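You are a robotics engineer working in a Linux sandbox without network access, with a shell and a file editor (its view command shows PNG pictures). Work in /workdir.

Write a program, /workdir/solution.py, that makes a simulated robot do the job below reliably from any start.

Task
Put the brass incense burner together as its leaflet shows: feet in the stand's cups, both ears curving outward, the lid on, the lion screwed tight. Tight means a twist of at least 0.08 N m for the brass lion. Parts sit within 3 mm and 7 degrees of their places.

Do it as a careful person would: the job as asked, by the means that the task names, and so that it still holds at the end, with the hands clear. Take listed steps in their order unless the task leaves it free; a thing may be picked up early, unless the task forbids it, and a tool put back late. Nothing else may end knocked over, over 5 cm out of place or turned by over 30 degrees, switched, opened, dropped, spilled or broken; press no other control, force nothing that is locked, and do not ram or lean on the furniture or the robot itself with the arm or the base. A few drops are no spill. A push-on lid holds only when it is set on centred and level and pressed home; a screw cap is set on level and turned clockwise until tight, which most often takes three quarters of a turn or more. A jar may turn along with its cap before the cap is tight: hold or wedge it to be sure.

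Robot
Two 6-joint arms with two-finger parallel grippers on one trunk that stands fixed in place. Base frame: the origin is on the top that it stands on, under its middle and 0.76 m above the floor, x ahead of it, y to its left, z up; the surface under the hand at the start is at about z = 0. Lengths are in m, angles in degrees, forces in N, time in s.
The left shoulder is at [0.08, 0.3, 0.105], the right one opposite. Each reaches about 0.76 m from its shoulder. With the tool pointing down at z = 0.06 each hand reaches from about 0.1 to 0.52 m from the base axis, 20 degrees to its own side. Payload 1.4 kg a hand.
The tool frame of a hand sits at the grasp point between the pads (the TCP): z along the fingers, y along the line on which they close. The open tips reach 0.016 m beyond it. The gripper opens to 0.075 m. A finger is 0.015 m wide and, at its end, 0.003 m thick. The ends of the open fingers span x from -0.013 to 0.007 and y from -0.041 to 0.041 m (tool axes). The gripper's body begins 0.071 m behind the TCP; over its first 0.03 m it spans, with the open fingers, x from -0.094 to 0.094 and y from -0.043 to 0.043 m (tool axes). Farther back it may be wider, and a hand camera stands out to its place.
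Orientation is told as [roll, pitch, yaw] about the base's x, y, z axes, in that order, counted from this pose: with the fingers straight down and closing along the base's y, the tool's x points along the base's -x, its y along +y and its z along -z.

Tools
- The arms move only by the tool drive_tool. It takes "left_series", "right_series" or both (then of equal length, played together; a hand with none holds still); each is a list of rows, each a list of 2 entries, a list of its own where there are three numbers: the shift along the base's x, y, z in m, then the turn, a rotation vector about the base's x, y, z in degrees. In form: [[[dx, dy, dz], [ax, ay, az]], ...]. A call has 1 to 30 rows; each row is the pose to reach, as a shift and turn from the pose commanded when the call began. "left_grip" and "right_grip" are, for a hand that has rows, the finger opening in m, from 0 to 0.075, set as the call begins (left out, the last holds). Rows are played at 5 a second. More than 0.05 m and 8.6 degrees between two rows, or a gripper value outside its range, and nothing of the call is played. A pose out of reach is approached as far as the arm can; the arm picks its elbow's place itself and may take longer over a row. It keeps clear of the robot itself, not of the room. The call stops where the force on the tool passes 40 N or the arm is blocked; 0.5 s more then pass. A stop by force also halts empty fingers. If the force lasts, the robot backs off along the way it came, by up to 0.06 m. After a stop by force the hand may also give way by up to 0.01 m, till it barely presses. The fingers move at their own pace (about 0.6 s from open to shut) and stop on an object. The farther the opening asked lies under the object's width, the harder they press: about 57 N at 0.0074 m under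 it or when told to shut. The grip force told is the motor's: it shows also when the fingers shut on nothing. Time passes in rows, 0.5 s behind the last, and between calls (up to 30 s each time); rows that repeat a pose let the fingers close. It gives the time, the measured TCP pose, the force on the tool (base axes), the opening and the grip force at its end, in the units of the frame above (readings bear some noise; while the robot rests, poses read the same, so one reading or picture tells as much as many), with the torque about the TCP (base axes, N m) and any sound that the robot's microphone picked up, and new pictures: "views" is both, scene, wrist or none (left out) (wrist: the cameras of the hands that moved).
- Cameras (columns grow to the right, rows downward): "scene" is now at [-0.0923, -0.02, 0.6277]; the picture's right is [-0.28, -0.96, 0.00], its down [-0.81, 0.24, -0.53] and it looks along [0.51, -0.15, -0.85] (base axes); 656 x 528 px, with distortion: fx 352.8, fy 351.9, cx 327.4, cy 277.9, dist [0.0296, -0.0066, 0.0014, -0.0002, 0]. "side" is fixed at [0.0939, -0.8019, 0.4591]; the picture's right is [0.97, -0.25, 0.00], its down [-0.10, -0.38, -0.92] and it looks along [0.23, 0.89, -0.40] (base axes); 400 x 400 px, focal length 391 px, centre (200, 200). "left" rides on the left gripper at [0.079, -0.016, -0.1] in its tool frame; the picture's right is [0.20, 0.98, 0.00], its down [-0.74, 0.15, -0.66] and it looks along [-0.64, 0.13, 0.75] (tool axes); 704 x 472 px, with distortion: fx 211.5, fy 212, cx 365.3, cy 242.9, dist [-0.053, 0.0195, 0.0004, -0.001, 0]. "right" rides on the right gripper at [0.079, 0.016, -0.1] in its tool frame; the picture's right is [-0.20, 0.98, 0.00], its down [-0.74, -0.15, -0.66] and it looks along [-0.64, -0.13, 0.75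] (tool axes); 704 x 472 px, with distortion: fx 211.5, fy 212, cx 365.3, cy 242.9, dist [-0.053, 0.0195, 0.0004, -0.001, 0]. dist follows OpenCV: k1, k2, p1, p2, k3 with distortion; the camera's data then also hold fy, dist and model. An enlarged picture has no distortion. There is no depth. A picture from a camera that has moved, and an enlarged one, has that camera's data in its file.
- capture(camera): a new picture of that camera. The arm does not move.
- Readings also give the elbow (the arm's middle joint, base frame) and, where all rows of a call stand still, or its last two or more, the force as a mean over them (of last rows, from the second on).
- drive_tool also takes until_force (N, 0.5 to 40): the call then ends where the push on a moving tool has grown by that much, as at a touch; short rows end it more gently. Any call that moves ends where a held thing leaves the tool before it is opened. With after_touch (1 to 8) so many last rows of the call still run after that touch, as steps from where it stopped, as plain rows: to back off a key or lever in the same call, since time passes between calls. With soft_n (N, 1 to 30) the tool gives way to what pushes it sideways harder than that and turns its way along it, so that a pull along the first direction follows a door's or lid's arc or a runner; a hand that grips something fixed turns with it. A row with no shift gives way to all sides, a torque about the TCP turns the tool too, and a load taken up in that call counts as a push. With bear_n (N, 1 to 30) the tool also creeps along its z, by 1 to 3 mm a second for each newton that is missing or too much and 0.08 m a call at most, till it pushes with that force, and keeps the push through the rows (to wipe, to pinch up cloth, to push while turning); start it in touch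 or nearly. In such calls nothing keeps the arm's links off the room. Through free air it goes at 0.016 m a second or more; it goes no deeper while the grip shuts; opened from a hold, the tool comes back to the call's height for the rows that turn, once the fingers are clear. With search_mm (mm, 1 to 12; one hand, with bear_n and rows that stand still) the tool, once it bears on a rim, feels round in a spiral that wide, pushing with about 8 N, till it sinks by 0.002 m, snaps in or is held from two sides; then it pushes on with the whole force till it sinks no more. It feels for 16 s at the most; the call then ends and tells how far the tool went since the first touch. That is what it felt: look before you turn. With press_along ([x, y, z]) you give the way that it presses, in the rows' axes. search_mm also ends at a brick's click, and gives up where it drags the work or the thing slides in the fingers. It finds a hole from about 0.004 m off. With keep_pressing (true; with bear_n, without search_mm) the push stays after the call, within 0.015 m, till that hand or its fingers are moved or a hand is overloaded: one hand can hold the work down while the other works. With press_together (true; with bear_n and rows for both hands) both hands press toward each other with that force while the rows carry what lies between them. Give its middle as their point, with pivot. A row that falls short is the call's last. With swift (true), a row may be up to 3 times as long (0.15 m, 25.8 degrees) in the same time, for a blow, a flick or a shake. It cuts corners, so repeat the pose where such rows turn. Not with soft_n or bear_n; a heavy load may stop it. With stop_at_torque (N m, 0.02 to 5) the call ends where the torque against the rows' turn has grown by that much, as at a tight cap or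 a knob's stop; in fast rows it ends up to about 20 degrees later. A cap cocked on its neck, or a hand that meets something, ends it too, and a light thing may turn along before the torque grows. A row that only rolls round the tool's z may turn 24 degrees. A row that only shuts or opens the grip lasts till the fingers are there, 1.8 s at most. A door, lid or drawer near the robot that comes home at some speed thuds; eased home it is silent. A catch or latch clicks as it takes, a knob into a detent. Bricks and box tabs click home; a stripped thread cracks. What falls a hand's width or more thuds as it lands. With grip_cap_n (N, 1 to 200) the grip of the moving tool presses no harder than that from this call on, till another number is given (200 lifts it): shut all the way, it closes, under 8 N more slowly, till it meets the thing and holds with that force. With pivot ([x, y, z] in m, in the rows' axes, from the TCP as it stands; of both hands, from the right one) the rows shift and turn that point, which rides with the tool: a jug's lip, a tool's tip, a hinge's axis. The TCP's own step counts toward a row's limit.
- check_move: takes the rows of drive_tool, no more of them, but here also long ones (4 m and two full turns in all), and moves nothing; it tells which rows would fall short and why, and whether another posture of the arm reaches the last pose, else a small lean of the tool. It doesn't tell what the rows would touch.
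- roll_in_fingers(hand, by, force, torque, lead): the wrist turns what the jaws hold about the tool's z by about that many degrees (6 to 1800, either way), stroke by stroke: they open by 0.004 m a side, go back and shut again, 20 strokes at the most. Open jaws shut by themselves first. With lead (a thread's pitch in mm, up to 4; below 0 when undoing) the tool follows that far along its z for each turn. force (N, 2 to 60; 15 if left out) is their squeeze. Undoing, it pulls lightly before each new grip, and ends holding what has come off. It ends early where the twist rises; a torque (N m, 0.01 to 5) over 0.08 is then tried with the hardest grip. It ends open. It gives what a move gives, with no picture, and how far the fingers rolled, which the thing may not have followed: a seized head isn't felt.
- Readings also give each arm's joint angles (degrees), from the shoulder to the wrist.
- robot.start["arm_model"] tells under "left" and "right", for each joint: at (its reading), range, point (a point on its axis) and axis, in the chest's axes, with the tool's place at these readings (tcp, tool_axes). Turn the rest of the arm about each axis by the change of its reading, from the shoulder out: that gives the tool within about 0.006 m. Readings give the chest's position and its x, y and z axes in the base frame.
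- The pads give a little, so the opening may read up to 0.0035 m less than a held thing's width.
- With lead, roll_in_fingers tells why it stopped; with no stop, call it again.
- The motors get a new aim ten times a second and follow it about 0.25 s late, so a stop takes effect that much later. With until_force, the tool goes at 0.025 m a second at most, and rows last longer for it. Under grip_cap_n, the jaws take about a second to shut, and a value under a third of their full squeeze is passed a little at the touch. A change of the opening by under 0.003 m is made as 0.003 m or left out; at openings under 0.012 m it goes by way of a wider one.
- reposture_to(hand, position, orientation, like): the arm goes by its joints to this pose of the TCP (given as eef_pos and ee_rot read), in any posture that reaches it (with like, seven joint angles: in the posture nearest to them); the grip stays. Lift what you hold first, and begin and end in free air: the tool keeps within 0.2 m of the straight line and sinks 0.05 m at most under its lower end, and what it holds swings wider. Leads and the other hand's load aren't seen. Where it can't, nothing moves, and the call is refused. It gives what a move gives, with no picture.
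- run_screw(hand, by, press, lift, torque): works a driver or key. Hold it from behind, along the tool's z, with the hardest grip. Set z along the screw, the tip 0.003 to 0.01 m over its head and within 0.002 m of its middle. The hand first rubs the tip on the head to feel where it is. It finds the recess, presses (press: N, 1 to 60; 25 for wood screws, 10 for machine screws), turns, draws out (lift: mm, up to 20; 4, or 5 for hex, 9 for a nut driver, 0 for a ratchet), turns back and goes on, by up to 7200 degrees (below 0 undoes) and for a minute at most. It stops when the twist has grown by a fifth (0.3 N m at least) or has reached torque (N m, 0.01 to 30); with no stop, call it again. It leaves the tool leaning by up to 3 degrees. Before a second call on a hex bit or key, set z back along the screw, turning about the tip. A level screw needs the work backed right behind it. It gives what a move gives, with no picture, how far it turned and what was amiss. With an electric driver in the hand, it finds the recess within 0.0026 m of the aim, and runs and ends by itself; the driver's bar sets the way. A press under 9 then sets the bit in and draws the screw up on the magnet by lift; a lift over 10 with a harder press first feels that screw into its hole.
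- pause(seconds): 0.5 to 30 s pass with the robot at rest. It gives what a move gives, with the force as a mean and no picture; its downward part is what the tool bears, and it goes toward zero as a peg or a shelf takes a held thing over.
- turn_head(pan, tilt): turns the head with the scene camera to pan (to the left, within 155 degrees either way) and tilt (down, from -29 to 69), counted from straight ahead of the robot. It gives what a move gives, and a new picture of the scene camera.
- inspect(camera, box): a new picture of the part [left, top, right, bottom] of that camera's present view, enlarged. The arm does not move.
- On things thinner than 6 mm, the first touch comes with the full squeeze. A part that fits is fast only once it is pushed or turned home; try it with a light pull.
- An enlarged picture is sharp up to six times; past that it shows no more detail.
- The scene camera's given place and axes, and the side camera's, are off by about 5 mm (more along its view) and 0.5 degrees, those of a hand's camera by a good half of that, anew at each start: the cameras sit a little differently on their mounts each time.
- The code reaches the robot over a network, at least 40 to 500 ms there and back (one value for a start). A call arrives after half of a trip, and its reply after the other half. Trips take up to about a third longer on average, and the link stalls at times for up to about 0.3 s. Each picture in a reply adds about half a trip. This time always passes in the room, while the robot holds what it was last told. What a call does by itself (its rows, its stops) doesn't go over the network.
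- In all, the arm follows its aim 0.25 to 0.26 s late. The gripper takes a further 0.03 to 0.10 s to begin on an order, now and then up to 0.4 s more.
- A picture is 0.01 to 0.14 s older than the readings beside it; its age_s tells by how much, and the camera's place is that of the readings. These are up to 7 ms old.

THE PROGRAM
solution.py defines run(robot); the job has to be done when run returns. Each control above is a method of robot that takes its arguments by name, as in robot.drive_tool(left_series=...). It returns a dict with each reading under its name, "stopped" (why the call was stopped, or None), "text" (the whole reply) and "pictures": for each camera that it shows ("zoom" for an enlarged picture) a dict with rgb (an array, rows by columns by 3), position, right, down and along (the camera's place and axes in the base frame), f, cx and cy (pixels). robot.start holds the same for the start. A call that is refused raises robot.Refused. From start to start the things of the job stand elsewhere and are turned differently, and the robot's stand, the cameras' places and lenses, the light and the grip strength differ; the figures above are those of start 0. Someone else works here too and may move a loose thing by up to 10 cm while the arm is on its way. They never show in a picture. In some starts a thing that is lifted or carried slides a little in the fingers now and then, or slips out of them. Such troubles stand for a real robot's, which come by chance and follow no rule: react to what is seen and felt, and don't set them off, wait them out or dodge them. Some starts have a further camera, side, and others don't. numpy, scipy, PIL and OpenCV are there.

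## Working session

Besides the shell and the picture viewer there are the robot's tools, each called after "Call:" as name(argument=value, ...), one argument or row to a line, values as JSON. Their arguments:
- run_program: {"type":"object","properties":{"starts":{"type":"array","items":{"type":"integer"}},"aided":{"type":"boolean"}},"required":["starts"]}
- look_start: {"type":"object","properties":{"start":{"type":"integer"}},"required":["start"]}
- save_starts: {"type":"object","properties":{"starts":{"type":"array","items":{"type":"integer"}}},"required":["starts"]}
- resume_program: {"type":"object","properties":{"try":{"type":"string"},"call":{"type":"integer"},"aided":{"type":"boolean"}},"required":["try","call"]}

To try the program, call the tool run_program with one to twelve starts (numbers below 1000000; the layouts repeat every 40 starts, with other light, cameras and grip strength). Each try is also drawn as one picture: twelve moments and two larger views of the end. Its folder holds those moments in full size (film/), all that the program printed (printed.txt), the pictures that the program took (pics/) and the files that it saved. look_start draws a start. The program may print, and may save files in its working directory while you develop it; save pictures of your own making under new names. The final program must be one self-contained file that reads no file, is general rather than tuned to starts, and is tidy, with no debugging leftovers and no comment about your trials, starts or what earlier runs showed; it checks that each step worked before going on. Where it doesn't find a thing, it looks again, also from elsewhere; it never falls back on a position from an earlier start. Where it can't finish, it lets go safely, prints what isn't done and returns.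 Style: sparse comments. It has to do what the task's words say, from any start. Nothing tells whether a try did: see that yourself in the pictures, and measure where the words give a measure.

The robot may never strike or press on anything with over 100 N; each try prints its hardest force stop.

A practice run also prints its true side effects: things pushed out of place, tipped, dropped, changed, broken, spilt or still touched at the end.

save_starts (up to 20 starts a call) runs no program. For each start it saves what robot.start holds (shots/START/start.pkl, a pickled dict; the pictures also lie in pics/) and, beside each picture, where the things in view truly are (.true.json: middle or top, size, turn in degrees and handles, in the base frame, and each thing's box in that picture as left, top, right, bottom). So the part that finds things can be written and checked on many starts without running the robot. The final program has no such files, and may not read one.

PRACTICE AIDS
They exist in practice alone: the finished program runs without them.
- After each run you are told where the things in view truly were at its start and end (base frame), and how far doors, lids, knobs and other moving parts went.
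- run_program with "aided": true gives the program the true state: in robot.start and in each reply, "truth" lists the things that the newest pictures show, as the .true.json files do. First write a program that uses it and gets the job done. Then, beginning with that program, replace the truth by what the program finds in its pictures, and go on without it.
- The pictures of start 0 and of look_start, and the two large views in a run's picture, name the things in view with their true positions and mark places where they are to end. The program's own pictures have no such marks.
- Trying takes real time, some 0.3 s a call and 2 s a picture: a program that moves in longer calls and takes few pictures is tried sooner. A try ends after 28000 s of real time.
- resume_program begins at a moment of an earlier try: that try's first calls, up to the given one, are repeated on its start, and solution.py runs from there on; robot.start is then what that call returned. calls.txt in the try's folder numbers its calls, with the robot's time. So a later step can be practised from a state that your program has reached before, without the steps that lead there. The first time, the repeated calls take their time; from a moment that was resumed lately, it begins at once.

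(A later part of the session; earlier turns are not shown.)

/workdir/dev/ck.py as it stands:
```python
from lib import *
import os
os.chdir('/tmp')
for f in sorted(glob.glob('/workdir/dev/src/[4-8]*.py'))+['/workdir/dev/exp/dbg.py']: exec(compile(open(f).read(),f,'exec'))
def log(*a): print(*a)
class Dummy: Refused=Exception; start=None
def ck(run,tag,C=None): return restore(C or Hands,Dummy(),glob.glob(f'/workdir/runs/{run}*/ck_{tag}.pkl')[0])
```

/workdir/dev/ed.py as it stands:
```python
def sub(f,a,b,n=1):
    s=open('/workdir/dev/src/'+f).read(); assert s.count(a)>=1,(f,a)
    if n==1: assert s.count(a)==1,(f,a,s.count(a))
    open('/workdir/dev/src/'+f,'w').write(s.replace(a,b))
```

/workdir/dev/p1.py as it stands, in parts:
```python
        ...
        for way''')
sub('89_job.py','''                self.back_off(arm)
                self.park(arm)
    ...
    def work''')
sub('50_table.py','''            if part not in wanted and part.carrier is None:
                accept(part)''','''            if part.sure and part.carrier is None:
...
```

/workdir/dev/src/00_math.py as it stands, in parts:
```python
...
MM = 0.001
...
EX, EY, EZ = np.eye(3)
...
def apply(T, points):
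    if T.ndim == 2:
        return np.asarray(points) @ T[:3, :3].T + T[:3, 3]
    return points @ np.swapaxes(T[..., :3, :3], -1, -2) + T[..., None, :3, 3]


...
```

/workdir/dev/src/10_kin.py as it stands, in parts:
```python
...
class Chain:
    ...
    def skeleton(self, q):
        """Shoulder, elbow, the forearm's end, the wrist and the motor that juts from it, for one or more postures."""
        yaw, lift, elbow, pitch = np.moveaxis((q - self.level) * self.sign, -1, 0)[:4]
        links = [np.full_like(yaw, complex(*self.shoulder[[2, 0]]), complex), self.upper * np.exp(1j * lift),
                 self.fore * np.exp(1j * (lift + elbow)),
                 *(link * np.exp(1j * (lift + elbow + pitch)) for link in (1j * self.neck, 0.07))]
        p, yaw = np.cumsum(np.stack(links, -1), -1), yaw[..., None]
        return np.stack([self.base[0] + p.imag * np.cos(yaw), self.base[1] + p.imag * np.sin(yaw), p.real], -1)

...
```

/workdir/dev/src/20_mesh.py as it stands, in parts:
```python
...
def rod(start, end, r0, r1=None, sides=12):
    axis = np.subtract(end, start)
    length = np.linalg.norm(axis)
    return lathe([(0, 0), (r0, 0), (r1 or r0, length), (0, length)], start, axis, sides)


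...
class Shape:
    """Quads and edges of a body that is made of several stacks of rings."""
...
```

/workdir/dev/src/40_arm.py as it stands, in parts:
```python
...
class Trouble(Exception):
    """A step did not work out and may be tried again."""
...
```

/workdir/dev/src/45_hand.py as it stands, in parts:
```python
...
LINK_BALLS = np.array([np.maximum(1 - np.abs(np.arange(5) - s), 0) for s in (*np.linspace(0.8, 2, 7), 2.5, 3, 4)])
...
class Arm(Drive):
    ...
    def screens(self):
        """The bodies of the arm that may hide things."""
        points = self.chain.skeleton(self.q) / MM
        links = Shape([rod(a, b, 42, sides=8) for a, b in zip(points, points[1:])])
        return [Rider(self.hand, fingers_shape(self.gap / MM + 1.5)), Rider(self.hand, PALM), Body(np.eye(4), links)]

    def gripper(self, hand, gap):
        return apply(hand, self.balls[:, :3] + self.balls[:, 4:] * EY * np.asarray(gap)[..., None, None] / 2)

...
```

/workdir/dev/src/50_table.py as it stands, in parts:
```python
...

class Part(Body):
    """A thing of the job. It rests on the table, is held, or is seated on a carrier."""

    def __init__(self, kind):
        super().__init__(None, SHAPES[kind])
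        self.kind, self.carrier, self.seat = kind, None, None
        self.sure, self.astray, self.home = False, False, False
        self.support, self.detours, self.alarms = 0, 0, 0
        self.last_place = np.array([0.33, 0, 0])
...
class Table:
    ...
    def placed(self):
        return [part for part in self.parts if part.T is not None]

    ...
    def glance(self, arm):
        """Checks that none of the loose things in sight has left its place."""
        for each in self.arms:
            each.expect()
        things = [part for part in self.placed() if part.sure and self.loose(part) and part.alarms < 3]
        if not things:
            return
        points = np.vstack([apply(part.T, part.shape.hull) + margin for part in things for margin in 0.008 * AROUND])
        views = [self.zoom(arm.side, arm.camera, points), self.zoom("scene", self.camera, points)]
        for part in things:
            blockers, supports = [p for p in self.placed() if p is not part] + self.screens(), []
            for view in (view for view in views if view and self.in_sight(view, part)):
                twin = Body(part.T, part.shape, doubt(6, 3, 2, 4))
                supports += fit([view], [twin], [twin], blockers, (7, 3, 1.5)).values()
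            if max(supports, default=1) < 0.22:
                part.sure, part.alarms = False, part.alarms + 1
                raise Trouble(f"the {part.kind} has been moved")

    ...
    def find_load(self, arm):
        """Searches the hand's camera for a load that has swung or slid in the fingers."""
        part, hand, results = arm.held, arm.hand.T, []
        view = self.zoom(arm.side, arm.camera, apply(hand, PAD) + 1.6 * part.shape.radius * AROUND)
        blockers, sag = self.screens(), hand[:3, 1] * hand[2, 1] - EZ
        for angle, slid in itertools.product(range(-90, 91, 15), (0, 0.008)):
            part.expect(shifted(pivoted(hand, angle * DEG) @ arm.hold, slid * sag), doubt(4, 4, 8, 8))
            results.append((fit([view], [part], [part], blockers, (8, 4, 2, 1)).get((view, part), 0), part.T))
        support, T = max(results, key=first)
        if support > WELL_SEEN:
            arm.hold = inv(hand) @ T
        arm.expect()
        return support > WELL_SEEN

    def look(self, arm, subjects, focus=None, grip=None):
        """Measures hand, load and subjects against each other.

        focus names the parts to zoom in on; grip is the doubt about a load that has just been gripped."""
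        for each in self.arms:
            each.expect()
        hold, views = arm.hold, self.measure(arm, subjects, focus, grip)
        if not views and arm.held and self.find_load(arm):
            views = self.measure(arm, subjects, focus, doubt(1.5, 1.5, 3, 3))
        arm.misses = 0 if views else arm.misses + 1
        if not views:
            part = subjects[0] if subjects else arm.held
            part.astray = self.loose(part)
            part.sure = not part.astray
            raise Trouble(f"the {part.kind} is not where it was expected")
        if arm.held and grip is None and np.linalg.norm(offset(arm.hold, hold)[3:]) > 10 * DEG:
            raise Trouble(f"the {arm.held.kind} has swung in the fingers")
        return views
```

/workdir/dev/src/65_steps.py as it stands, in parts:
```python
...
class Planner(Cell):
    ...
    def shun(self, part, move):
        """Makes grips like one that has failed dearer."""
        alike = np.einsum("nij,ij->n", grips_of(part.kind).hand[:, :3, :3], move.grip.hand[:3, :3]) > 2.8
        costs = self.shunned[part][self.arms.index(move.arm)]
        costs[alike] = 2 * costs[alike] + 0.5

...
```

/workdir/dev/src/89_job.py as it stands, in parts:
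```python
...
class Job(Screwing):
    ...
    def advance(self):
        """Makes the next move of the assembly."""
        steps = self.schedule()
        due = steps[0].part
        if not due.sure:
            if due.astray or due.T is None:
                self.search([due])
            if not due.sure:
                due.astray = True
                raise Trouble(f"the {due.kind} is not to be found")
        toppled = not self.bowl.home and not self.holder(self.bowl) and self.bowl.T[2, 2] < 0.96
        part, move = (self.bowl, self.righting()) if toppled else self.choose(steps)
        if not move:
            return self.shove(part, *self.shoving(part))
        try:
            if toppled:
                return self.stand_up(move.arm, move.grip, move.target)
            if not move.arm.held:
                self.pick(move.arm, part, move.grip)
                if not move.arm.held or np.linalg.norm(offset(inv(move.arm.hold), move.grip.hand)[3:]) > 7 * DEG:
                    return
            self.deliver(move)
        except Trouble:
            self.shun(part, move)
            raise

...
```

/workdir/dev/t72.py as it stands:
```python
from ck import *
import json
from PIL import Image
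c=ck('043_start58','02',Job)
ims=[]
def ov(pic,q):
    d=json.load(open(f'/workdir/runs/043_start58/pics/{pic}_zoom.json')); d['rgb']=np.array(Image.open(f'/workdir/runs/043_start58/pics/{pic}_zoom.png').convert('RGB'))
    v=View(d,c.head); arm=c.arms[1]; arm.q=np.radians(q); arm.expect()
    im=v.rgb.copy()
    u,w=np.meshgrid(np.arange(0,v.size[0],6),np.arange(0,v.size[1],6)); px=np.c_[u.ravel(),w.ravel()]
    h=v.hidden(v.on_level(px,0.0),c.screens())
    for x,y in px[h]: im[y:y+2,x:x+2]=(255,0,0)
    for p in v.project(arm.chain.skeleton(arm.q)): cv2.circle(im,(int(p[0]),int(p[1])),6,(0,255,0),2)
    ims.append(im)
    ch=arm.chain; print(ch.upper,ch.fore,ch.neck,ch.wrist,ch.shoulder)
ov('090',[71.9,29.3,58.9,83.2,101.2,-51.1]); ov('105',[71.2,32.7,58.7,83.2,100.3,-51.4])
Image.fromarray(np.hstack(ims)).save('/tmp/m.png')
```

View /tmp/m.png

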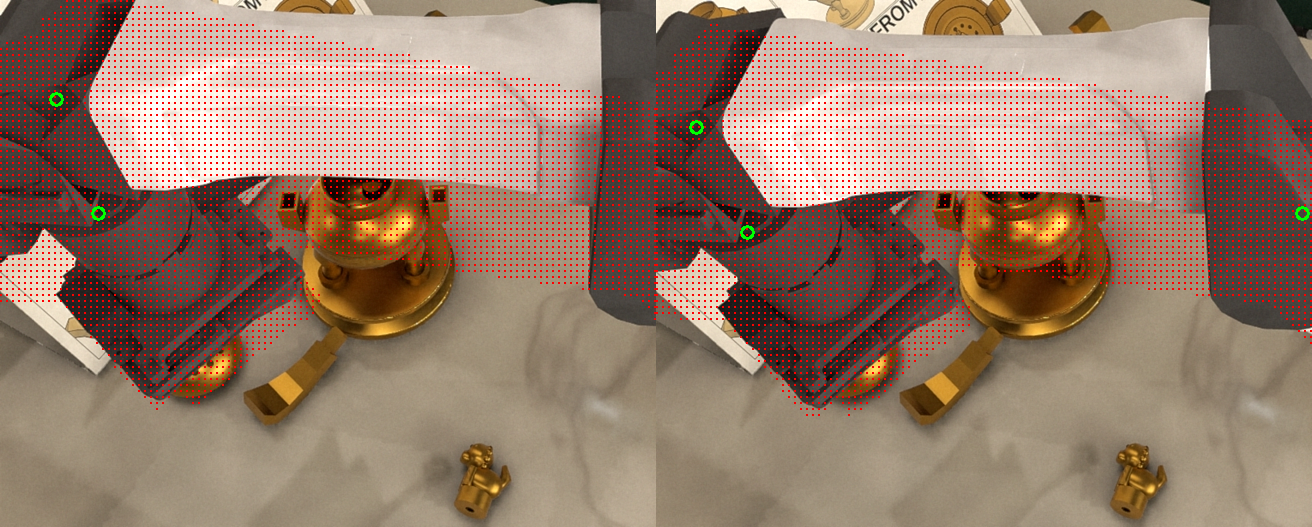

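```bash
cd /workdir/dev; grep -n "skeleton\|LINK_BALLS\|PALM" src/*.py; cat src/55_paths.py
```

```text
src/10_kin.py:65:    def skeleton(self, q):
src/25_parts.py:98:PALM = Shape([box(-43, 0, -87, -61, 50, 50), rod([-44, 0, -200], [-44, 0, -87], 32)], tone="dark")
src/45_hand.py:24:# Balls along the links, each as a blend of the skeleton's points.
src/45_hand.py:25:LINK_BALLS = np.array([np.maximum(1 - np.abs(np.arange(5) - s), 0) for s in (*np.linspace(0.8, 2, 7), 2.5, 3, 4)])
src/45_hand.py:44:        self.radii = np.r_[self.balls[:, 3], np.full(len(LINK_BALLS) - 3, 0.05), 0.048, 0.045, 0.046]
src/45_hand.py:121:        points = self.chain.skeleton(self.q) / MM
src/45_hand.py:123:        return [Rider(self.hand, fingers_shape(self.gap / MM + 1.5)), Rider(self.hand, PALM), Body(np.eye(4), links)]
src/45_hand.py:130:        points = self.chain.skeleton(q)
src/45_hand.py:132:        return np.concatenate([self.gripper(hand, gap), LINK_BALLS @ (points + off * np.c_[[0, 0.5, 1, 1, 1]])], -2)
src/55_paths.py:186:                if max(fit([view], [fingers], [camera], [Body(np.eye(4), PALM)], (7, 4, 2, 1)).values()) > 0.3:
src/65_steps.py:110:        radii, links = self.arms[0].radii, slice(-len(LINK_BALLS), None)


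# ---------------------------------------------------------------- moving among things

POST = Shape([rod([0, 0, 0], [0, 0, 600], 48), rod([0, 0, 0], [0, 0, 30], 66)], spacing=8)
ARM_FOOT = Shape([rod([0, 0, 0], [0, 0, 140], 68),
                  capped([oblong(0, 0, 0, 38, 102), oblong(0, 0, 10, 38, 102), oblong(0, 0, 70, 38, 40)])], spacing=8)
APPROACH, HOVER, OVERHEAD = 0.06, 0.04, 0.12


class Blocked(Trouble):
    """An arm has stayed where it is, for want of a clear way."""


def backed(hand, way, lift=0.5):
    """The hand drawn back, and somewhat up, from a grip."""
    return shifted(hand, way * unit(lift * EZ - hand[..., :3, 2]))


def distance(bodies, centres, radii, far):
    """The least distance of sets of balls from some bodies, up to far."""
    points, sizes = centres.reshape(-1, 3), np.broadcast_to(radii, centres.shape[:-1]).ravel()
    least = np.full(len(points), far)
    for body in bodies:
        local, shape = apply(inv(body.T), points), body.shape
        near = (np.abs(local - shape.middle) - shape.half).max(1) < sizes + far
        for tree, group in zip(shape.trees, (near & (sizes < 0.005), near & (sizes >= 0.005))):
            if group.any():
                found = tree.query(local[group], distance_upper_bound=sizes[group].max() + far)[0]
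                least[group] = np.minimum(least[group], found - sizes[group])
    return least.reshape(centres.shape[:-1]).min(-1)


def apart(centres, radii, others, other_radii):
    """The least distance of sets of balls from one other set."""
    gaps = (cdist(centres.reshape(-1, 3), others.reshape(-1, 3)) - other_radii).min(1)
    return (gaps.reshape(centres.shape[:-1]) - radii).min(-1)


class Cell(Table):
    """The table with the two arms that move over it."""

    def __init__(self, robot):
        super().__init__(robot)
        self.fixtures = [Body(np.eye(4), POST), *(Body(pose([*arm.chain.base[:2], 0]), ARM_FOOT) for arm in self.arms)]

    def obstacles(self, *but):
        held = [arm.held for arm in self.arms]
        things = [*self.placed(), self.leaflet] if self.leaflet else []
        return [body for body in things if body not in but and body not in held] + self.fixtures

    def other(self, arm):
        return self.arms[arm is self.arms[0]]

    def clearance(self, arm, path, gap, bodies):
        """How near the arm and its load come to the table, the bodies or the other arm, at each posture of a path."""
        other, (centres, radii) = self.other(arm), arm.volume(path, gap)
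        return np.min([distance(bodies, centres, radii, 0.03), (centres[..., 2] - radii).min(1),
                       apart(centres, radii, *other.volume([other.q], other.gap))], 0)

    def routes(self, arm, goal):
        yield []
        ends = [arm.true(q) for q in (arm.q, goal)]
        for reach in (1, 0.36, 0.27):
            for height in (0.08, 0.12, 0.16, 0.2, 0.24, 0.28):
                stops = []
                for T in ends:
                    out = T[:3, 3] - [*arm.chain.base[:2], T[2, 3]]
                    inward = out * min(reach / np.linalg.norm(out) - 1, 0)
                    stops.append(arm.eased(shifted(T, inward + EZ * max(height - T[2, 3], 0))))
                if not np.isnan(stops).any() and height > min(T[2, 3] for T in ends):
                    yield stops
        high = [arm.tucked(arm.bearing(apply(T, arm.chain.wrist))) for T in ends]
        lifted = [arm.eased(shifted(T, 0.07 * EZ)) for T in ends]
        yield high
        if not np.isnan(lifted).any():
            yield [lifted[0], *high, lifted[1]]
        for step in np.random.default_rng(0).normal(0, [12, 20, 20, 35, 20, 20], (60, 6)) * DEG:
            if np.isfinite(arm.strain(arm.q + step)):
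                yield from ([arm.q + step], [arm.q + step, *high])
            if np.isfinite(arm.strain(goal + step)):
                yield from ([goal + step], [*high, goal + step])

    def travel(self, arm, goal, gap=None):
        """Takes the first clear route to these joint angles, and looks round before it goes down among the things."""
        if np.isnan(goal).any():
            raise Trouble("a pose is out of reach")
        arm.expect()
        bodies, width, pace = self.obstacles(), max(arm.gap, gap or 0), 0.6 if arm.held else 1
        ends = np.array([arm.chain.fk(q)[:3, 3] for q in (arm.q, goal)])
        at_ends, best = self.clearance(arm, [arm.q, goal], width, bodies), (-0.012, None)
        level = arm.held is self.bowl and np.linalg.norm(arm.leaning(goal)) < 15 * DEG
        for stops in self.routes(arm, goal):
            path = []
            for a, b in zip([arm.q, *stops], [*stops, goal]):
                length = np.linalg.norm(arm.chain.fk(a)[:3, 3] - arm.chain.fk(b)[:3, 3])
                path += between(a, b, int(max(length / 0.025, np.abs(a - b).max() / (5 * DEG)) / pace) + 1)
            path = arm.levelled(path) if level else path
            away = np.linalg.norm(np.array([arm.chain.fk(q)[:3, 3] for q in path])[:, None] - ends, axis=2)
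            needed = np.minimum((at_ends + 0.1 * away - MM).min(1), 0.02)
            worst = (self.clearance(arm, path, width, bodies) - needed).min()
            if level:
                worst = min(worst, 0.005 * (15 * DEG - max(np.linalg.norm(arm.leaning(q)) for q in path)))
            best = max(best, (worst, path), key=first)
            if worst >= 0:
                break
        if best[1] is None:
            raise Blocked(f"there is no clear way for the {arm.side} arm")
        path = best[1]
        centres, radii = arm.volume(path, width)
        overhead = np.flatnonzero((centres[..., 2] - radii).min(1) > OVERHEAD).max(initial=-1) + 1
        if overhead:
            arm.follow(path[:overhead], grip=gap)
        if path[overhead:]:
            self.glance(arm)
            arm.follow(path[overhead:], grip=gap)
        if np.abs(arm.q - goal).max() > 5 * DEG:
            arm.resync()
            raise Trouble(f"the {arm.side} arm did not get there")

    def line(self, arm, T, step):
        """The postures that move the hand straight to a pose, or None if the joints do not allow it."""
        start = arm.true(arm.q)
        way = offset(T, start)
        n = int(max(np.linalg.norm(way[:3]) / step, np.linalg.norm(way[3:]) / (4 * DEG))) + 1
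        path = [arm.joints_for(nudge(start, way * k / n)) for k in range(1, n + 1)]
        return path if (arm.chain.room(np.array(path)) >= min(arm.chain.room(arm.q), 0)).all() else None

    def slide(self, arm, T, step=0.006, **options):
        path = self.line(arm, T, step)
        if not path:
            raise Trouble("a pose is out of reach")
        arm.follow(path, **options)
        return path[-1]

    def back_off(self, arm):
        """Draws the hand out of where it is, by the way that leaves the most room."""
        arm.expect()
        hand, bodies = arm.true(arm.q), self.obstacles()
        if self.clearance(arm, [arm.q], arm.gap, bodies)[0] > 0.025:
            return
        for way in (HOVER, HOVER / 2) if arm.held else (APPROACH, APPROACH / 2):
            ends = [shifted(hand, way * EZ)] if arm.held else [backed(hand, way, lift) for lift in (0.5, 0, 2)]
            paths = list(filter(None, (self.line(arm, T, 0.006) for T in ends)))
            if paths:
                return arm.follow(max(paths, key=lambda path: np.minimum(
                    self.clearance(arm, path, arm.gap, bodies), 0.008).mean()), learn=False)

    def park(self, *arms):
        for arm in arms:
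            if np.abs(arm.q - arm.parking).max() > 5 * DEG:
                self.travel(arm, arm.parking)

    def search(self, wanted):
        """Looks for parts with the hands' cameras, from several places, till they are found."""
        if not wanted:
            return
        place = wanted[0].last_place if wanted[0].T is None else wanted[0].middle
        arms = sorted(self.arms, key=lambda arm: (bool(arm.held), -arm.outward * place[1]))
        for (swing, radius), arm in itertools.product(((0, 0.2), (-0.6, 0.3), (0.6, 0.3)), arms):
            if all(part.sure for part in wanted):
                break
            bearing = np.clip(arm.bearing(place), -65 * DEG, 65 * DEG) + swing * arm.outward
            spot = [*arm.chain.base[:2] + radius * np.array([np.cos(bearing), np.sin(bearing)]), 0.22]
            with contextlib.suppress(Trouble):
                self.travel(arm, arm.eased(heading_pose(spot, np.arctan2(*(place - spot)[1::-1]), 10 * DEG)))
                arm.expect()
                for name, camera in ((arm.side, arm.camera), ("scene", self.camera)):
                    missing = [part for part in self.parts if self.loose(part) and not part.sure]
                    if view := missing and self.wide_view(name, camera):
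                        self.find(view, missing)
            self.park(arm)

    def calibrate(self, arm):
        """Finds the hand's camera against the fingers, then the hand against the table."""
        bearing = np.clip(arm.bearing(self.stand.T[:3, 3]) + 0.2 * np.sin(2 * arm.misses), -70 * DEG, 70 * DEG)
        for swing, radius, height, tilt in ((0, 0.2, 0.22, 20), (-0.45, 0.24, 0.2, 25)):
            self.travel(arm, arm.tucked(bearing - swing * arm.outward, radius, height, tilt), OPEN)
            arm.expect()
            if not swing:
                fingers = Body(np.eye(4), fingers_shape(arm.gap / MM))
                camera = Body(arm.camera.mount, None, doubt(3.5, 3.5, 0.05, 0.05))
                view = self.zoom(arm.side, arm.camera, apply(arm.hand.T, fingers.shape.cloud[
                    fingers.shape.cloud[:, 2] > -0.03] * 1.2))
                view.body, view.mount = camera, np.eye(4)
                if max(fit([view], [fingers], [camera], [Body(np.eye(4), PALM)], (7, 4, 2, 1)).values()) > 0.3:
                    arm.camera.mount = camera.T
            self.look(arm, [*self.burner(), *(p for p in (self.bowl, self.lid) if self.loose(p) and p.sure)])
        arm.calibrated = True
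```

```bash
cd /workdir/dev; cat src/65_steps.py src/70_handle.py
```

```text
# ---------------------------------------------------------------- planning the assembly

AIR = np.array([pose(place, axes) for place in itertools.product((0.3, 0.21, 0.39), (0, -0.12, 0.12), (0.19, 0.28))
                for axes in Rotation.random(400, int(1000 * sum(place))).as_matrix()])
HANDOVER, SET_DOWN, AWKWARD = 3, 5, 11
# One part's turn: the seats that it may take, where they lie, and the things that are in the way by then.
Step = collections.namedtuple("Step", "part seats goals bodies")


class Planner(Cell):
    """Works out how each part gets to its seat: in one grip, by way of the other hand, or by way of the table."""

    def __init__(self, robot):
        super().__init__(robot)
        self.shunned = {part: np.zeros((2, len(grips_of(part.kind).hand))) for part in self.pieces}

    def on_the_table(self, places):
        """Which places lie well among the things that stand on the table, and so are safe from its edges."""
        things = [apply(body.T, body.shape.hull) for body in self.obstacles(self.leaflet)]
        walls = ConvexHull(np.vstack([*things, apply(self.leaflet.T, [0.21 * EX, -0.21 * EX])])[:, :2]).equations
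        return (places @ walls[:, :2].T + walls[:, 2]).max(1) < -0.03

    def spots(self, part, count=10):
        """Bare places on the table with room round them, well spread."""
        places = self.chart.places[::5, ::5].reshape(-1, 2)
        own = np.linalg.norm(self.chart.places - part.middle[:2], axis=2) < part.shape.radius + 0.01
        bare = cv2.blur((self.chart.bare | own).astype(np.float32), (41, 41))[::5, ::5].ravel() > 0.85
        others = np.vstack([apply(body.T, body.shape.sparse)[:, :2] for body in self.obstacles(part)])
        space = np.minimum(cKDTree(others).query(places)[0] - part.shape.radius,
                           np.linalg.norm(places - self.stand.T[:2, 3], axis=1) - 0.13)
        space[~bare | ~self.on_the_table(places) | (places[:, 0] < 0.13)] = 0
        chosen = []
        while len(chosen) < count and space.max() > 0.015:
            chosen.append((places[space.argmax()], space.max()))
            space[np.linalg.norm(places - chosen[-1][0], axis=1) < 0.06] = 0
        return chosen

    def stage(self, part, poses, bodies, costs=0):
        stage = Stage(self.arms, part, grips_of(part.kind), poses, bodies, costs)
        stage.costs += self.shunned[part][:, None]
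        return stage

    def shun(self, part, move):
        """Makes grips like one that has failed dearer."""
        alike = np.einsum("nij,ij->n", grips_of(part.kind).hand[:, :3, :3], move.grip.hand[:3, :3]) > 2.8
        costs = self.shunned[part][self.arms.index(move.arm)]
        costs[alike] = 2 * costs[alike] + 0.5

    def on_table(self, part, bodies):
        """The stage of being set down on a free spot, or None."""
        rests = RESTS[part.kind][:{"ear": 4, "lion": 3}.get(part.kind, 1 if part.T[2, 2] > 0 else 2)]
        stops = [(resting(part.kind, down, xy, yaw * DEG), SET_DOWN + max(0.05 - space, 0) / 0.02)
                 for xy, space in self.spots(part) for down in rests for yaw in range(0, 360, 24)]
        if stops:
            return self.stage(part, [T for T, _ in stops], bodies, [cost / 2 for _, cost in stops])

    def at_start(self, part, bodies):
        """The stage of being taken up, or of being in a hand already."""
        stage, arm = self.stage(part, [part.T], bodies), self.holder(part)
        if arm:
            stage.checked[0] = True
            stage.costs[:] = np.inf
            stage.costs[self.arms.index(arm), 0, nearest_grip(part.kind, inv(arm.hold))] = 0
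        return stage

    def passing(self):
        """What it costs to pass an ear between the hands, for each grip of the left and each grip of the right."""
        grips, (left, right) = grips_of("ear"), self.arms
        low = apply(grips.hand, PAD[None])[:, 0, 2] < 0.032
        hands = np.stack([backed(grips.hand, way, 0) for way in (0, 0.04)], 1)
        kept = (left.balls[:, 3] > 0.01) | (np.arange(len(left.balls)) % 2 == 0)
        ours, theirs = (arm.gripper(hands, grips.opening[:, None])[:, :, kept] for arm in self.arms)
        radii = left.balls[kept, 3]
        radii[-1] += 0.015  # each camera needs a free view
        cramped, reach = np.full((2, len(low), len(low)), np.inf)
        for n in range(len(low)):
            m = np.flatnonzero(grips.width > 0.025 if low[n] else low & (grips.width[n] > 0.025))
            gap = apart(theirs[m], radii, ours[n], np.tile(radii, 2)).min(1)
            cramped[n, m] = np.where(gap > 0.01, np.maximum(0.022 - gap, 0) / 0.006, np.inf)
        for poses in np.split(AIR, 18):
            costs = Stage(self.arms, self.ears[0], grips, poses, [], poses[:, 2, 3], 0).costs
            for n, column in enumerate(costs[0].T):
                k = np.isfinite(column)
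                reach[n] = np.minimum(reach[n], (column[k, None] + costs[1, k]).min(0, initial=np.inf))
        return HANDOVER + np.array([reach + cramped, (reach + cramped).T])

    def at_goal(self, step):
        """The stage of being seated, at once (direct) or, for an ear, after passing from hand to hand."""
        stage = self.stage(step.part, step.goals, step.bodies)
        stage.direct = stage.costs
        if step.part.kind == "ear":
            stage.check(0)
            for _ in range(2):
                stage.passed = self.passing + (stage.costs[::-1] + stage.grips.cost)
                stage.costs = np.minimum(stage.direct, stage.passed.min(2)[:, None])
        return stage

    def can_meet(self, hands):
        """Tells whether the two hands can have these poses, and each can come and go past the other."""
        ways = []
        for arm, hand in zip(self.arms, hands):
            q, back = arm.joints_for(hand), arm.joints_for(backed(hand, APPROACH, 0))
            if min(arm.chain.room(q), arm.chain.room(back)) < 2 * DEG:
                return False
            path = np.array([q, *between(back, arm.rest, 16)])
            ways.append(arm.bulk(path, np.array([arm.true(q) for q in path]), 0.05))
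        radii, links = self.arms[0].radii, slice(-len(LINK_BALLS), None)
        return all(apart(one[0, links], radii[links], two[0], radii) > 0.02
                   and apart(one[1:], radii, two[0], radii).min() > 0.015 for one, two in (ways, ways[::-1]))

    def meeting(self, part, a, n, m):
        """A pose in the air at which arm a can pass a part from grip n to the other arm's grip m, or None."""
        grips = some(grips_of(part.kind), [m, n] if a else [n, m])
        air = Stage(self.arms, part, grips, AIR, self.obstacles(part), AIR[:, 2, 3], 0)
        for _ in range(150):
            total = air.costs[0, :, 0] + air.costs[1, :, 1]
            k = total.argmin()
            if np.isinf(total[k]):
                break
            if not air.checked[k]:
                air.check(k)
                continue
            if self.can_meet(AIR[k] @ grips.hand):
                return AIR[k]
            air.costs[0, k] = np.inf

    def estimate(self, step, detour=np.inf):
        """The cost of a step, given a flat price for going by way of the table."""
        end = self.at_goal(step)
        cost = np.inf if step.part.T is None else cheapest([self.at_start(step.part, step.bodies), end])[0]
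        return min(cost, detour + min(end.direct.min(), detour))

    def straight(self, step):
        """The best move toward a part's seat that does not set it down, or None."""
        start, end = self.at_start(step.part, step.bodies), self.at_goal(step)
        for _ in range(20):
            cost, a, n, k = cheapest([start, end])
            move = Move(cost, self.arms[a], some(start.grips, n), step.goals[k], step.seats[k])
            if np.isinf(cost) or end.costs[a, k, n] == end.direct[a, k, n]:
                return move if np.isfinite(cost) else None
            m = end.passed[a, n].argmin()
            place = self.meeting(step.part, a, n, m)
            if place is not None:
                return move._replace(target=place, seat=None, taken=some(start.grips, m))
            end.passed[a, n, m] = np.inf
            end.costs[a, k, n] = min(end.direct[a, k, n], end.passed[a, n].min())

    def detour(self, step):
        """The best move that sets a part down where it is easier to seat from when its turn comes, or None."""
        start = self.at_start(step.part, self.obstacles(step.part))
        table, end = self.on_table(step.part, [*start.bodies, *step.bodies]), self.at_goal(step)
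        for stages in ([start, table, end], [start, table, table, end]) if table else ():
            cost, a, n, k = cheapest(stages)
            if np.isfinite(cost):
                return Move(cost, self.arms[a], some(start.grips, n), table.poses[k])

    def rehearse(self, order):
        """The steps of seating parts in this order, given as pairs of a part and its seats."""
        then, steps = {}, []
        for part, seats in order:
            carrier = then.get(self.carrier_of(part), self.carrier_of(part))
            bodies = [*self.obstacles(part, *then), *then.values()]
            steps.append(Step(part, seats, [carrier.T @ seat for seat in seats], bodies))
            then[part] = Body(steps[-1].goals[0], part.shape)
        return steps

    def schedule(self):
        """The steps that are left, with the bowl turned and the ears shared out in the easiest way."""
        def urgency(ear):
            return self.loose(ear), ear.T is None

        ears = sorted((ear for ear in self.ears if not ear.home), key=urgency)
        turns = list(itertools.permutations(ears)) if len(set(map(urgency, ears))) == 1 else [ears]
        sockets = [seat for seat in SEATS["ear"] if not any(ear.home and ear.seat is seat for ear in self.ears)]
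        bowls = [[]] if self.bowl.home else [[(self.bowl, [seat])] for seat in SEATS["bowl"]]
        options = [bowl + [(ear, [seat]) for ear, seat in zip(turn, seats)]
                   for bowl in bowls for turn in turns for seats in itertools.permutations(sockets)]
        best = min(options, key=lambda order: len(options) > 1 and sum(
            self.estimate(step, 14) for step in self.rehearse(order)))
        return self.rehearse(best + [(part, SEATS[part.kind]) for part in (self.lid, self.lion) if not part.home])

    def choose(self, steps):
        """The next part to move and how, if there is a way. One that the growing burner would shut in goes first."""
        due, *later = steps
        for step in steps:
            arm = self.holder(step.part)
            if arm and arm.misses > 2:
                return step.part, self.put_away(step.part)
            if arm and step is not due:
                return step.part, self.detour(step) or self.put_away(step.part)
        for step in later if self.loose(due.part) else []:
            part = step.part
            if part.sure and part.detours < 2 and np.linalg.norm(part.middle[:2] - self.stand.T[:2, 3]) < 0.2:
                cost = self.estimate(step)
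                move = self.detour(step) if cost > AWKWARD else None
                if move and move.cost < cost:
                    return part, move
        moves = [self.straight(due)]
        if due.part.detours < 6 and (not moves[0] or moves[0].cost > AWKWARD):
            moves.append(self.detour(due))
        if not any(moves):
            return self.make_room(due.part)
        return due.part, min(filter(None, moves), key=first)

    def put_away(self, part):
        """The best move that sets a part down on any free spot, if need be just as it hangs in the hand."""
        start, arm = self.at_start(part, self.obstacles(part)), self.holder(part)
        table = self.on_table(part, start.bodies)
        cost, a, n, k = cheapest([start, table]) if table else NO_WAY
        if np.isfinite(cost):
            return Move(cost, self.arms[a], some(start.grips, n), table.poses[k])
        for xy, _ in self.spots(part) if arm else []:
            q = arm.eased(heading_pose([*xy, 0.08], arm.bearing(xy), 15 * DEG))
            if not np.isnan(q).any():
                centres, radii = arm.volume([q], OPEN)
                lowest = (centres[0, :, 2] - radii).min()
                return Move(0, arm, arm.grip, shifted(arm.true(q) @ arm.hold, (0.005 - lowest) * EZ))

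    def make_room(self, part):
        """For a part that cannot get to its seat: moves a loose neighbour away, or else the part itself."""
        others = [p for p in self.pieces if p is not part and p.sure and self.loose(p) and not p.detours
                  and np.linalg.norm(p.middle - part.middle) < 0.14 and not self.holder(part)]
        for mover in [*sorted(others, key=lambda p: np.linalg.norm(p.middle - part.middle)), part]:
            if move := self.put_away(mover):
                return mover, move
        return part, None

    def righting(self):
        """A move that takes the toppled bowl by the neck and lifts it till it hangs, or None."""
        bowl = self.bowl
        start = self.at_start(bowl, self.obstacles(bowl))
        start.check(0)
        hands = bowl.T @ start.grips.hand
        slopes = np.abs(hands[:, 2, 1])
        costs = np.where(slopes < 0.55, start.costs[:, 0] + 15 * slopes, np.inf)
        hanging = [*apply(bowl.T, 0.035 * EZ)[:2], apply(bowl.T, bowl.shape.hull)[:, 2].min() + 0.125]
        for a, n in sorted(np.argwhere(np.isfinite(costs)), key=lambda index: costs[tuple(index)]):
            for angle in sorted(range(-48, 49, 12), key=abs):
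                T = pivoted(hands[n], angle * DEG)
                T = shifted(T, hanging - apply(T, PAD))
                if T[2, 2] < -0.65 and np.isfinite(self.arms[a].strain(self.arms[a].joints_for(T))):
                    return Move(costs[a, n], self.arms[a], some(start.grips, n), T)

    def shoving(self, part):
        """The best way to push a part toward open table with the shut fingertips: arm, pose of the hand and push."""
        bodies, cloud, options = self.obstacles(part), apply(part.T, part.shape.sparse), []
        itself, cramped = [Body(part.T, part.shape)], distance(bodies, cloud[None], 0, 0.06)[0]
        for way in (rot(EZ * turn * DEG) @ EX for turn in range(0, 360, 20)):
            space = distance(bodies, cloud + np.multiply.outer([0.015, 0.03, 0.05], way)[:, None], 0, 0.06)
            end = part.middle + 0.05 * way
            if space.min() < min(cramped, 0.004) or not self.on_the_table(end[None, :2])[0]:
                continue
            tip = [*(part.middle + way * (((cloud - part.middle) @ way).min() - 0.012))[:2], 0.008]
            appeal = 100 * space[-1] - 20 * np.linalg.norm(end[:2] - [0.27, np.sign(end[1]) * 0.15])
            for arm in self.arms:
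                hands = np.array([heading_pose(tip, arm.bearing(tip) + swing * DEG, tilt * DEG) @ turned(roll)
                                  @ pose(-FINGERTIP) for swing in range(-80, 81, 20) for tilt in range(5, 66, 15)
                                  for roll in (-60, 0, 60)])
                ways = np.stack([backed(hands, APPROACH), backed(hands, 0.025), hands,
                                 shifted(hands, 0.03 * way), shifted(hands, 0.06 * way)], 1)
                strain = arm.strain(arm.chain.ik(ways)).max(1)
                ways, strain = ways[np.isfinite(strain)], strain[np.isfinite(strain)]
                if len(ways):
                    centres = arm.bulk(arm.chain.ik(ways), ways, 0.002)
                    spare = np.min([distance(bodies, centres, arm.radii, 0.012).min(1),
                                    distance(itself, centres[:, :3], arm.radii, 0.012).min(1),
                                    (centres[..., 2] - arm.radii).min((1, 2)) + 0.004], 0)
                    scores = np.where(spare > 0.003, appeal - strain + 300 * spare, -np.inf)
                    options.append((scores.max(), arm, ways[scores.argmax(), 2], 0.06 * way))
        score, *shove = max(options, key=first, default=[-np.inf])
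        if np.isinf(score):
            raise Trouble(f"there is no way to move the {part.kind}")
        return shove


# ---------------------------------------------------------------- taking and setting down

# How deep each part goes into its seat, its weight, the grip on it, and the height of the end that goes in first.
DEPTH = {"bowl": 0.008, "ear": 0.017, "lid": 0.007, "lion": 0.0045}
WEIGHT = {"bowl": 4.0, "ear": 0.7, "lid": 0.8, "lion": 0.7}
SQUEEZE = {"bowl": 40, "ear": 200, "lid": 25, "lion": 25}
TIP = {"bowl": 0, "ear": -0.017, "lid": 0, "lion": 0}


def rocked(T, angle):
    """Poses that rock a part about its own x and y."""
    turns = np.arange(9) * np.pi / 4 if angle else [0]
    return [T @ pose(axes=rot(angle * np.array([np.sin(t), np.sin(2 * t), 0]))) for t in turns]


class Hands(Planner):
    """Takes parts up, passes them on and sets them down."""

    def beside(self, part):
        """A part, and what is near enough to be measured with it."""
        if part.carrier or part is self.stand:
            return [part, *(p for p in self.burner() if p is not part)]
        in_block = self.loose(part) and self.block.sure and np.linalg.norm(self.block.middle - part.middle) < 0.07
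        return [part, self.block] if in_block else [part]

    def approach(self, arm, part, grip, lift=0.5):
        """Brings the open fingers to just short of a grip, by sight."""
        self.travel(arm, arm.joints_for(backed(part.T @ grip.hand, APPROACH, lift)), grip.opening)
        self.look(arm, self.beside(part), [part] if part.carrier else None)
        if self.loose(part):
            self.glance(arm)
        self.slide(arm, backed(part.T @ grip.hand, 0.025, lift))
        self.look(arm, self.beside(part), [part] if part.carrier else None)

    def grasp(self, arm, part, grip, squeeze=None):
        arm.settle(self.slide(arm, part.T @ grip.hand, 0.004), PAD, 1.2 * MM, 4)
        if np.linalg.norm(apply(arm.true(arm.q), PAD) - apply(part.T @ grip.hand, PAD)) > 6 * MM:
            raise Trouble(f"the fingers do not get to the {part.kind}")
        arm.set_grip(0, grip_cap_n=squeeze or SQUEEZE[part.kind])
        if not -0.005 < arm.gap - grip.width < 0.004:
            raise Trouble(f"the fingers missed the {part.kind}")
        part.unseat()
        part.astray = False
        arm.held, arm.hold, arm.grip = part, inv(grip.hand), grip
        arm.weight, arm.weight_at = WEIGHT[part.kind], apply(arm.hold, part.shape.middle)

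    def release(self, arm):
        arm.expect()
        arm.held, arm.weight = None, 0
        arm.play([arm.q + arm.lead(arm.q)] * 2)
        arm.set_grip(arm.opening)
        self.back_off(arm)

    def carry(self, arm, poses):
        """Leads the load through some poses."""
        path = [arm.joints_for(T @ inv(arm.hold)) for T in poses]
        if (arm.chain.room(np.array(path)) < -DEG).any():
            raise Trouble("a pose is out of reach")
        arm.follow(path, learn=False)

    def draw_out(self, arm, ear, block):
        """Works an ear up out of its socket in small steps, and rocks it if it sticks there."""
        upright = pose(ear.T[:3, 3], rot(EZ * yaw_of(ear.T)))
        for rock in (0, 2.5 * DEG, 5 * DEG):
            for height in np.arange(0, 0.034, 0.003):
                tenon = shifted(upright, (height - 0.01) * EZ)
                self.carry(arm, [T @ pose(0.01 * EZ) for T in rocked(tenon, rock)])
                lifted = offset(arm.true(arm.q) @ arm.hold, upright)[2]
                if lifted > 0.021 or height - lifted > 0.014:
                    break
            with contextlib.suppress(Trouble):
                self.look(arm, block, grip=doubt(1.5, 1.5, 3, 3))
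                if offset(ear.T, upright)[2] > 0.016:
                    return
            self.slide(arm, upright @ inv(arm.hold), 0.003, learn=False)
        self.release(arm)
        raise Trouble("the ear sticks in its socket")

    def pick(self, arm, part, grip):
        self.approach(arm, part, grip)
        if part.carrier and part.sit():
            return self.back_off(arm)
        block, end = [p for p in self.beside(part) if p is self.block], shifted(part.T @ grip.hand, HOVER * EZ)
        self.grasp(arm, part, grip)
        if part.kind == "ear" and part.T[2, 2] > 0.9:
            self.draw_out(arm, part, block)
        self.slide(arm, end, 0.004, learn=False)
        self.look(arm, [], grip=doubt(1.5, 1.5, 3, 3))

    def stand_up(self, arm, grip, hanging):
        """Lifts the toppled bowl in so light a grip that it swings upright."""
        self.approach(arm, self.bowl, grip)
        self.grasp(arm, self.bowl, grip, 12)
        self.slide(arm, hanging, 0.004, learn=False)
        arm.set_grip(0, grip_cap_n=SQUEEZE["bowl"])
        arm.hold = max((pivoted(np.eye(4), angle * DEG) @ arm.hold for angle in range(0, 360, 3)),
                       key=lambda hold: (hanging @ hold)[2, 2])
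        arm.weight_at = apply(arm.hold, self.bowl.shape.middle)
        self.look(arm, [], grip=doubt(2, 2, 6, 6))

    def shove(self, part, arm, hand, push):
        grip = Grip(inv(part.T) @ hand, 0, 0.002, 0)
        self.approach(arm, part, grip)
        start = shifted(hand, (part.T @ grip.hand - hand)[:3, 3] * [1, 1, 0])
        arm.settle(self.slide(arm, start, 0.004), FINGERTIP, 1.5 * MM, 3)
        self.slide(arm, shifted(start, push), 0.004, learn=False)
        part.T, part.sure, part.astray, part.last_place = None, False, True, part.middle + push
        self.back_off(arm)

    def hand_over(self, giver, place, grip):
        part, taker = giver.held, self.other(giver)
        self.travel(giver, giver.joints_for(place @ inv(giver.hold)))
        self.look(giver, [])
        self.approach(taker, part, grip, 0)
        self.grasp(taker, part, grip)
        self.release(giver)
        self.park(giver)
        self.look(taker, [], grip=doubt(1.5, 1.5, 3, 3))

    def put_down(self, arm, place):
        part = arm.held
        self.travel(arm, arm.joints_for(shifted(place, HOVER * EZ) @ inv(arm.hold)))
        for height in (0.012, 0.004):
            if arm.misses < 3:
                self.look(arm, [])
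            self.slide(arm, shifted(place, height * EZ) @ inv(arm.hold), 0.004)
        self.slide(arm, shifted(place, -0.003 * EZ) @ inv(arm.hold), 0.002, learn=False)
        self.release(arm)
        part.T, part.sure = place, False
        part.detours += 1

    def watch(self, arm, carrier):
        """Measures the load against its carrier."""
        self.look(arm, self.beside(carrier), [arm.held, carrier])

    def sunk(self, arm):
        """Tells whether an arm's load has gone down into a seat."""
        miss = self.nearest_seat(arm.held, arm.true(arm.q) @ arm.hold)[1]
        return np.hypot(*miss[:2]) < 3 * MM and abs(miss[2]) < 2.2 * MM and np.linalg.norm(miss[3:5]) < 8 * DEG

    def align(self, arm, carrier, seat, height):
        """Holds the load this high over its seat, by sight."""
        part, tip = arm.held, TIP[arm.held.kind] * EZ
        for _ in range(5):
            self.watch(arm, carrier)
            goal = shifted(carrier.T @ seat, height * EZ)
            miss, turn = apply(goal, tip) - apply(part.T, tip), np.linalg.norm(offset(goal, part.T)[3:])
            if np.hypot(*miss[:2]) < 0.8 * MM and abs(miss[2]) < 2 * MM and turn < 1.5 * DEG or self.sunk(arm):
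                return
            if np.linalg.norm(miss) > 3 * MM:
                self.slide(arm, goal @ inv(arm.hold))
            arm.settle(arm.joints_for(goal @ inv(arm.hold)), apply(arm.hold, tip), 0.6 * MM, 4)

    def lower(self, arm, carrier, seat, drift):
        """Lowers the load into its seat, against a drift that is expected on the way. Tells whether it went in."""
        part, depth, goal, left = arm.held, DEPTH[arm.held.kind], shifted(carrier.T @ seat, -drift), np.inf
        for height in (*np.arange(depth, 0, -0.004), 0, -0.002, -0.004):
            path = self.line(arm, shifted(goal, height * EZ) @ inv(arm.hold), 0.002)
            before, left = left, offset(arm.true(arm.q) @ arm.hold, goal)[2]
            lag = 6 * MM if left < depth + 2.5 * MM else 12 * MM
            if not path or left > max(depth - 2 * MM, height + lag, before - 1.5 * MM):
                break
            arm.follow(path, learn=False)
        for rock in (2 * DEG, 4 * DEG, 0):
            self.watch(arm, carrier)
            left = offset(part.T, carrier.T @ seat)[2]
            if left < 1.5 * MM or part is not self.lion and left > depth - 2.5 * MM or not rock:
                return left < 1.5 * MM
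            self.carry(arm, rocked(shifted(carrier.T @ seat, -0.004 * EZ), rock))

    def seat(self, arm, seat):
        part, carrier, drift = arm.held, self.carrier_of(arm.held), np.zeros(3)
        self.travel(arm, arm.joints_for(shifted(carrier.T @ seat, HOVER * EZ) @ inv(arm.hold)))
        for _ in range(5):
            self.align(arm, carrier, seat, DEPTH[part.kind] + 0.005)
            if self.lower(arm, carrier, seat, drift):
                break
            miss = apply(part.T - carrier.T @ seat, TIP[part.kind] * EZ)
            drift[:2] = np.clip(drift + 0.6 * miss, -2.5 * MM, 2.5 * MM)[:2]
        else:
            raise Trouble(f"the {part.kind} does not go into its place")
        part.carrier, part.seat = carrier, seat
        self.release(arm)
        self.look(arm, self.beside(part), [part, carrier])
        if not part.sit():
            raise Trouble(f"the {part.kind} did not stay in its place")
```

```bash
cd /workdir/dev; cp -r src src_bak5; export OMP_NUM_THREADS=1 OPENBLAS_NUM_THREADS=1; cat > /tmp/e.py <<'E'
from ed import sub
sub('10_kin.py','''        """Shoulder, elbow, the forearm's end, the wrist and the motor that juts from it, for one or more postures."""
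''','''        """Shoulder, elbow, the forearm's two ends, the wrist and the motor that juts from it."""
''')
sub('10_kin.py','''                 self.fore * np.exp(1j * (lift + elbow)),
''','''                 *(link * np.exp(1j * (lift + elbow)) for link in (self.fore.real, 1j * self.fore.imag)),
''')
sub('45_hand.py','''LINK_BALLS = np.array([np.maximum(1 - np.abs(np.arange(5) - s), 0) for s in (*np.linspace(0.8, 2, 7), 2.5, 3, 4)])''',
'''LINK_BALLS = np.maximum(1 - np.abs(np.arange(6) - np.c_[[0.8, 1, *np.linspace(2, 3, 6), 3.5, 4, 5]]), 0)''')
sub('45_hand.py','''        points = self.chain.skeleton(q)
        off = apply(hand, self.chain.wrist[None]) - points[..., 3:4, :]
        return np.concatenate([self.gripper(hand, gap), LINK_BALLS @ (points + off * np.c_[[0, 0.5, 1, 1, 1]])], -2)''',
'''        points = self.chain.skeleton(q)
        points += (apply(hand, self.chain.wrist[None]) - points[..., 4:5, :]) * np.c_[[0, 0.5, 0.5, 1, 1, 1]]
        return np.concatenate([self.gripper(hand, gap), LINK_BALLS @ points], -2)''')
sub('45_hand.py','''        links = Shape([rod(a, b, 42, sides=8) for a, b in zip(points, points[1:])])
''','''        stalk = apply(self.hand.T, np.array([[0, 0, -108], [60, -12 * self.outward, -108]]) * MM) / MM
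        links = Shape([rod(a, b, 42, sides=8) for a, b in zip(points, points[1:])] + [rod(*stalk, 8, sides=8)])
''')
sub('50_table.py','''class Part(Body):''','''class Moved(Trouble):
    """A thing is no longer where it was seen."""


class Part(Body):''')
sub('50_table.py','''raise Trouble(f"the {part.kind} has been moved")''','''raise Moved(f"the {part.kind} has been moved")''')
sub('50_table.py','''        blockers, sag = self.screens(), hand[:3, 1] * hand[2, 1] - EZ
''','''        blockers, sag = [*self.placed(), *self.screens()], hand[:3, 1] * hand[2, 1] - EZ
''')
sub('50_table.py','''        if not views:
            part = subjects[0] if subjects else arm.held
''','''        if not views:
            arm.hold, part = hold, subjects[0] if subjects else arm.held
''')
sub('89_job.py','''        except Trouble:
            self.shun(part, move)
            raise''','''        except Trouble as trouble:
            if not isinstance(trouble, Moved):
                self.shun(part, move)
            raise''')
E
python3 /tmp/e.py && python3 t72.py; grep -n "^def rod" -A8 src/20_mesh.py
```

```text
14:def rod(start, end, r0, r1=None, sides=12):
15-    axis = np.subtract(end, start)
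16-    length = np.linalg.norm(axis)
17-    return lathe([(0, 0), (r0, 0), (r1 or r0, length), (0, length)], start, axis, sides)
18-
19-
20-def egg(centre, radii, lean=0, sides=20):
21-    arc = np.linspace(0, np.pi, sides // 2 + 1)
22-    ball = lathe(zip(np.sin(arc), -np.cos(arc)), sides=sides)Traceback (most recent call last):
  File "/tmp/e.py", line 1, in <module>
    from ed import sub
ModuleNotFoundError: No module named 'ed'
```

View /tmp/m.png

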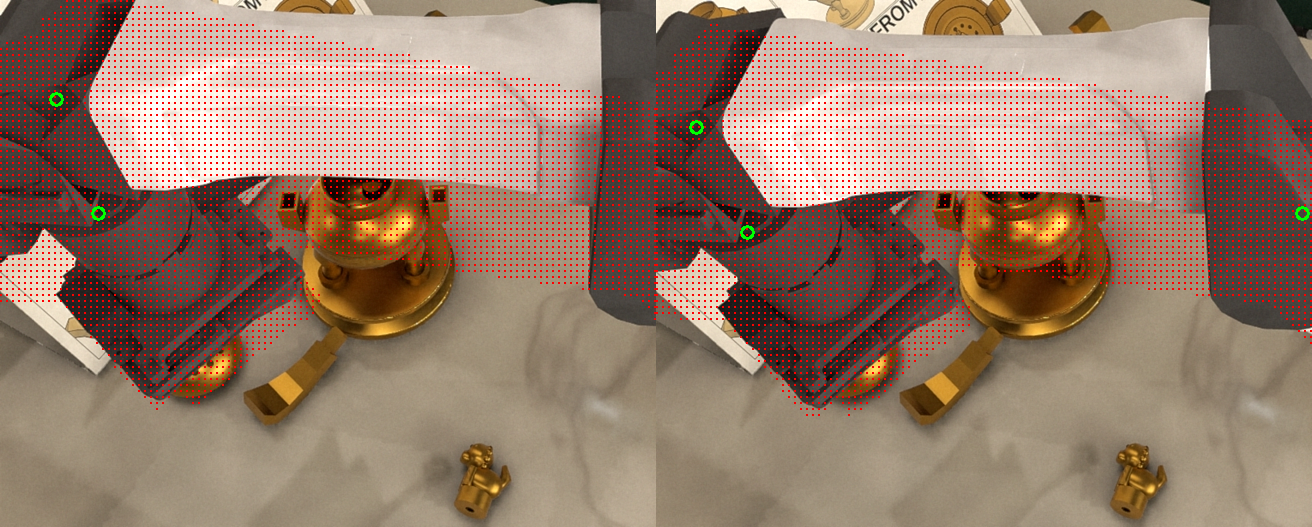

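```bash
cd /workdir/dev; export OMP_NUM_THREADS=1 OPENBLAS_NUM_THREADS=1; sed -i 's/\[60, -12 \* self.outward, -108\]/[100, -20 * self.outward, -105]/; s/rod(\*stalk, 8, sides=8)/rod(*stalk, 6, 22, 8)/' /tmp/e.py; PYTHONPATH=. python3 /tmp/e.py && python3 t72.py
```

```text
(0.26404337952388857-5.603939006409986e-05j) (0.06004611227840495+0.24502550955366553j) 0.07400187647047568 [-0.   0.  -0.2] [0.  0.  0.1]
(0.26404337952388857-5.603939006409986e-05j) (0.06004611227840495+0.24502550955366553j) 0.07400187647047568 [-0.   0.  -0.2] [0.  0.  0.1]
```

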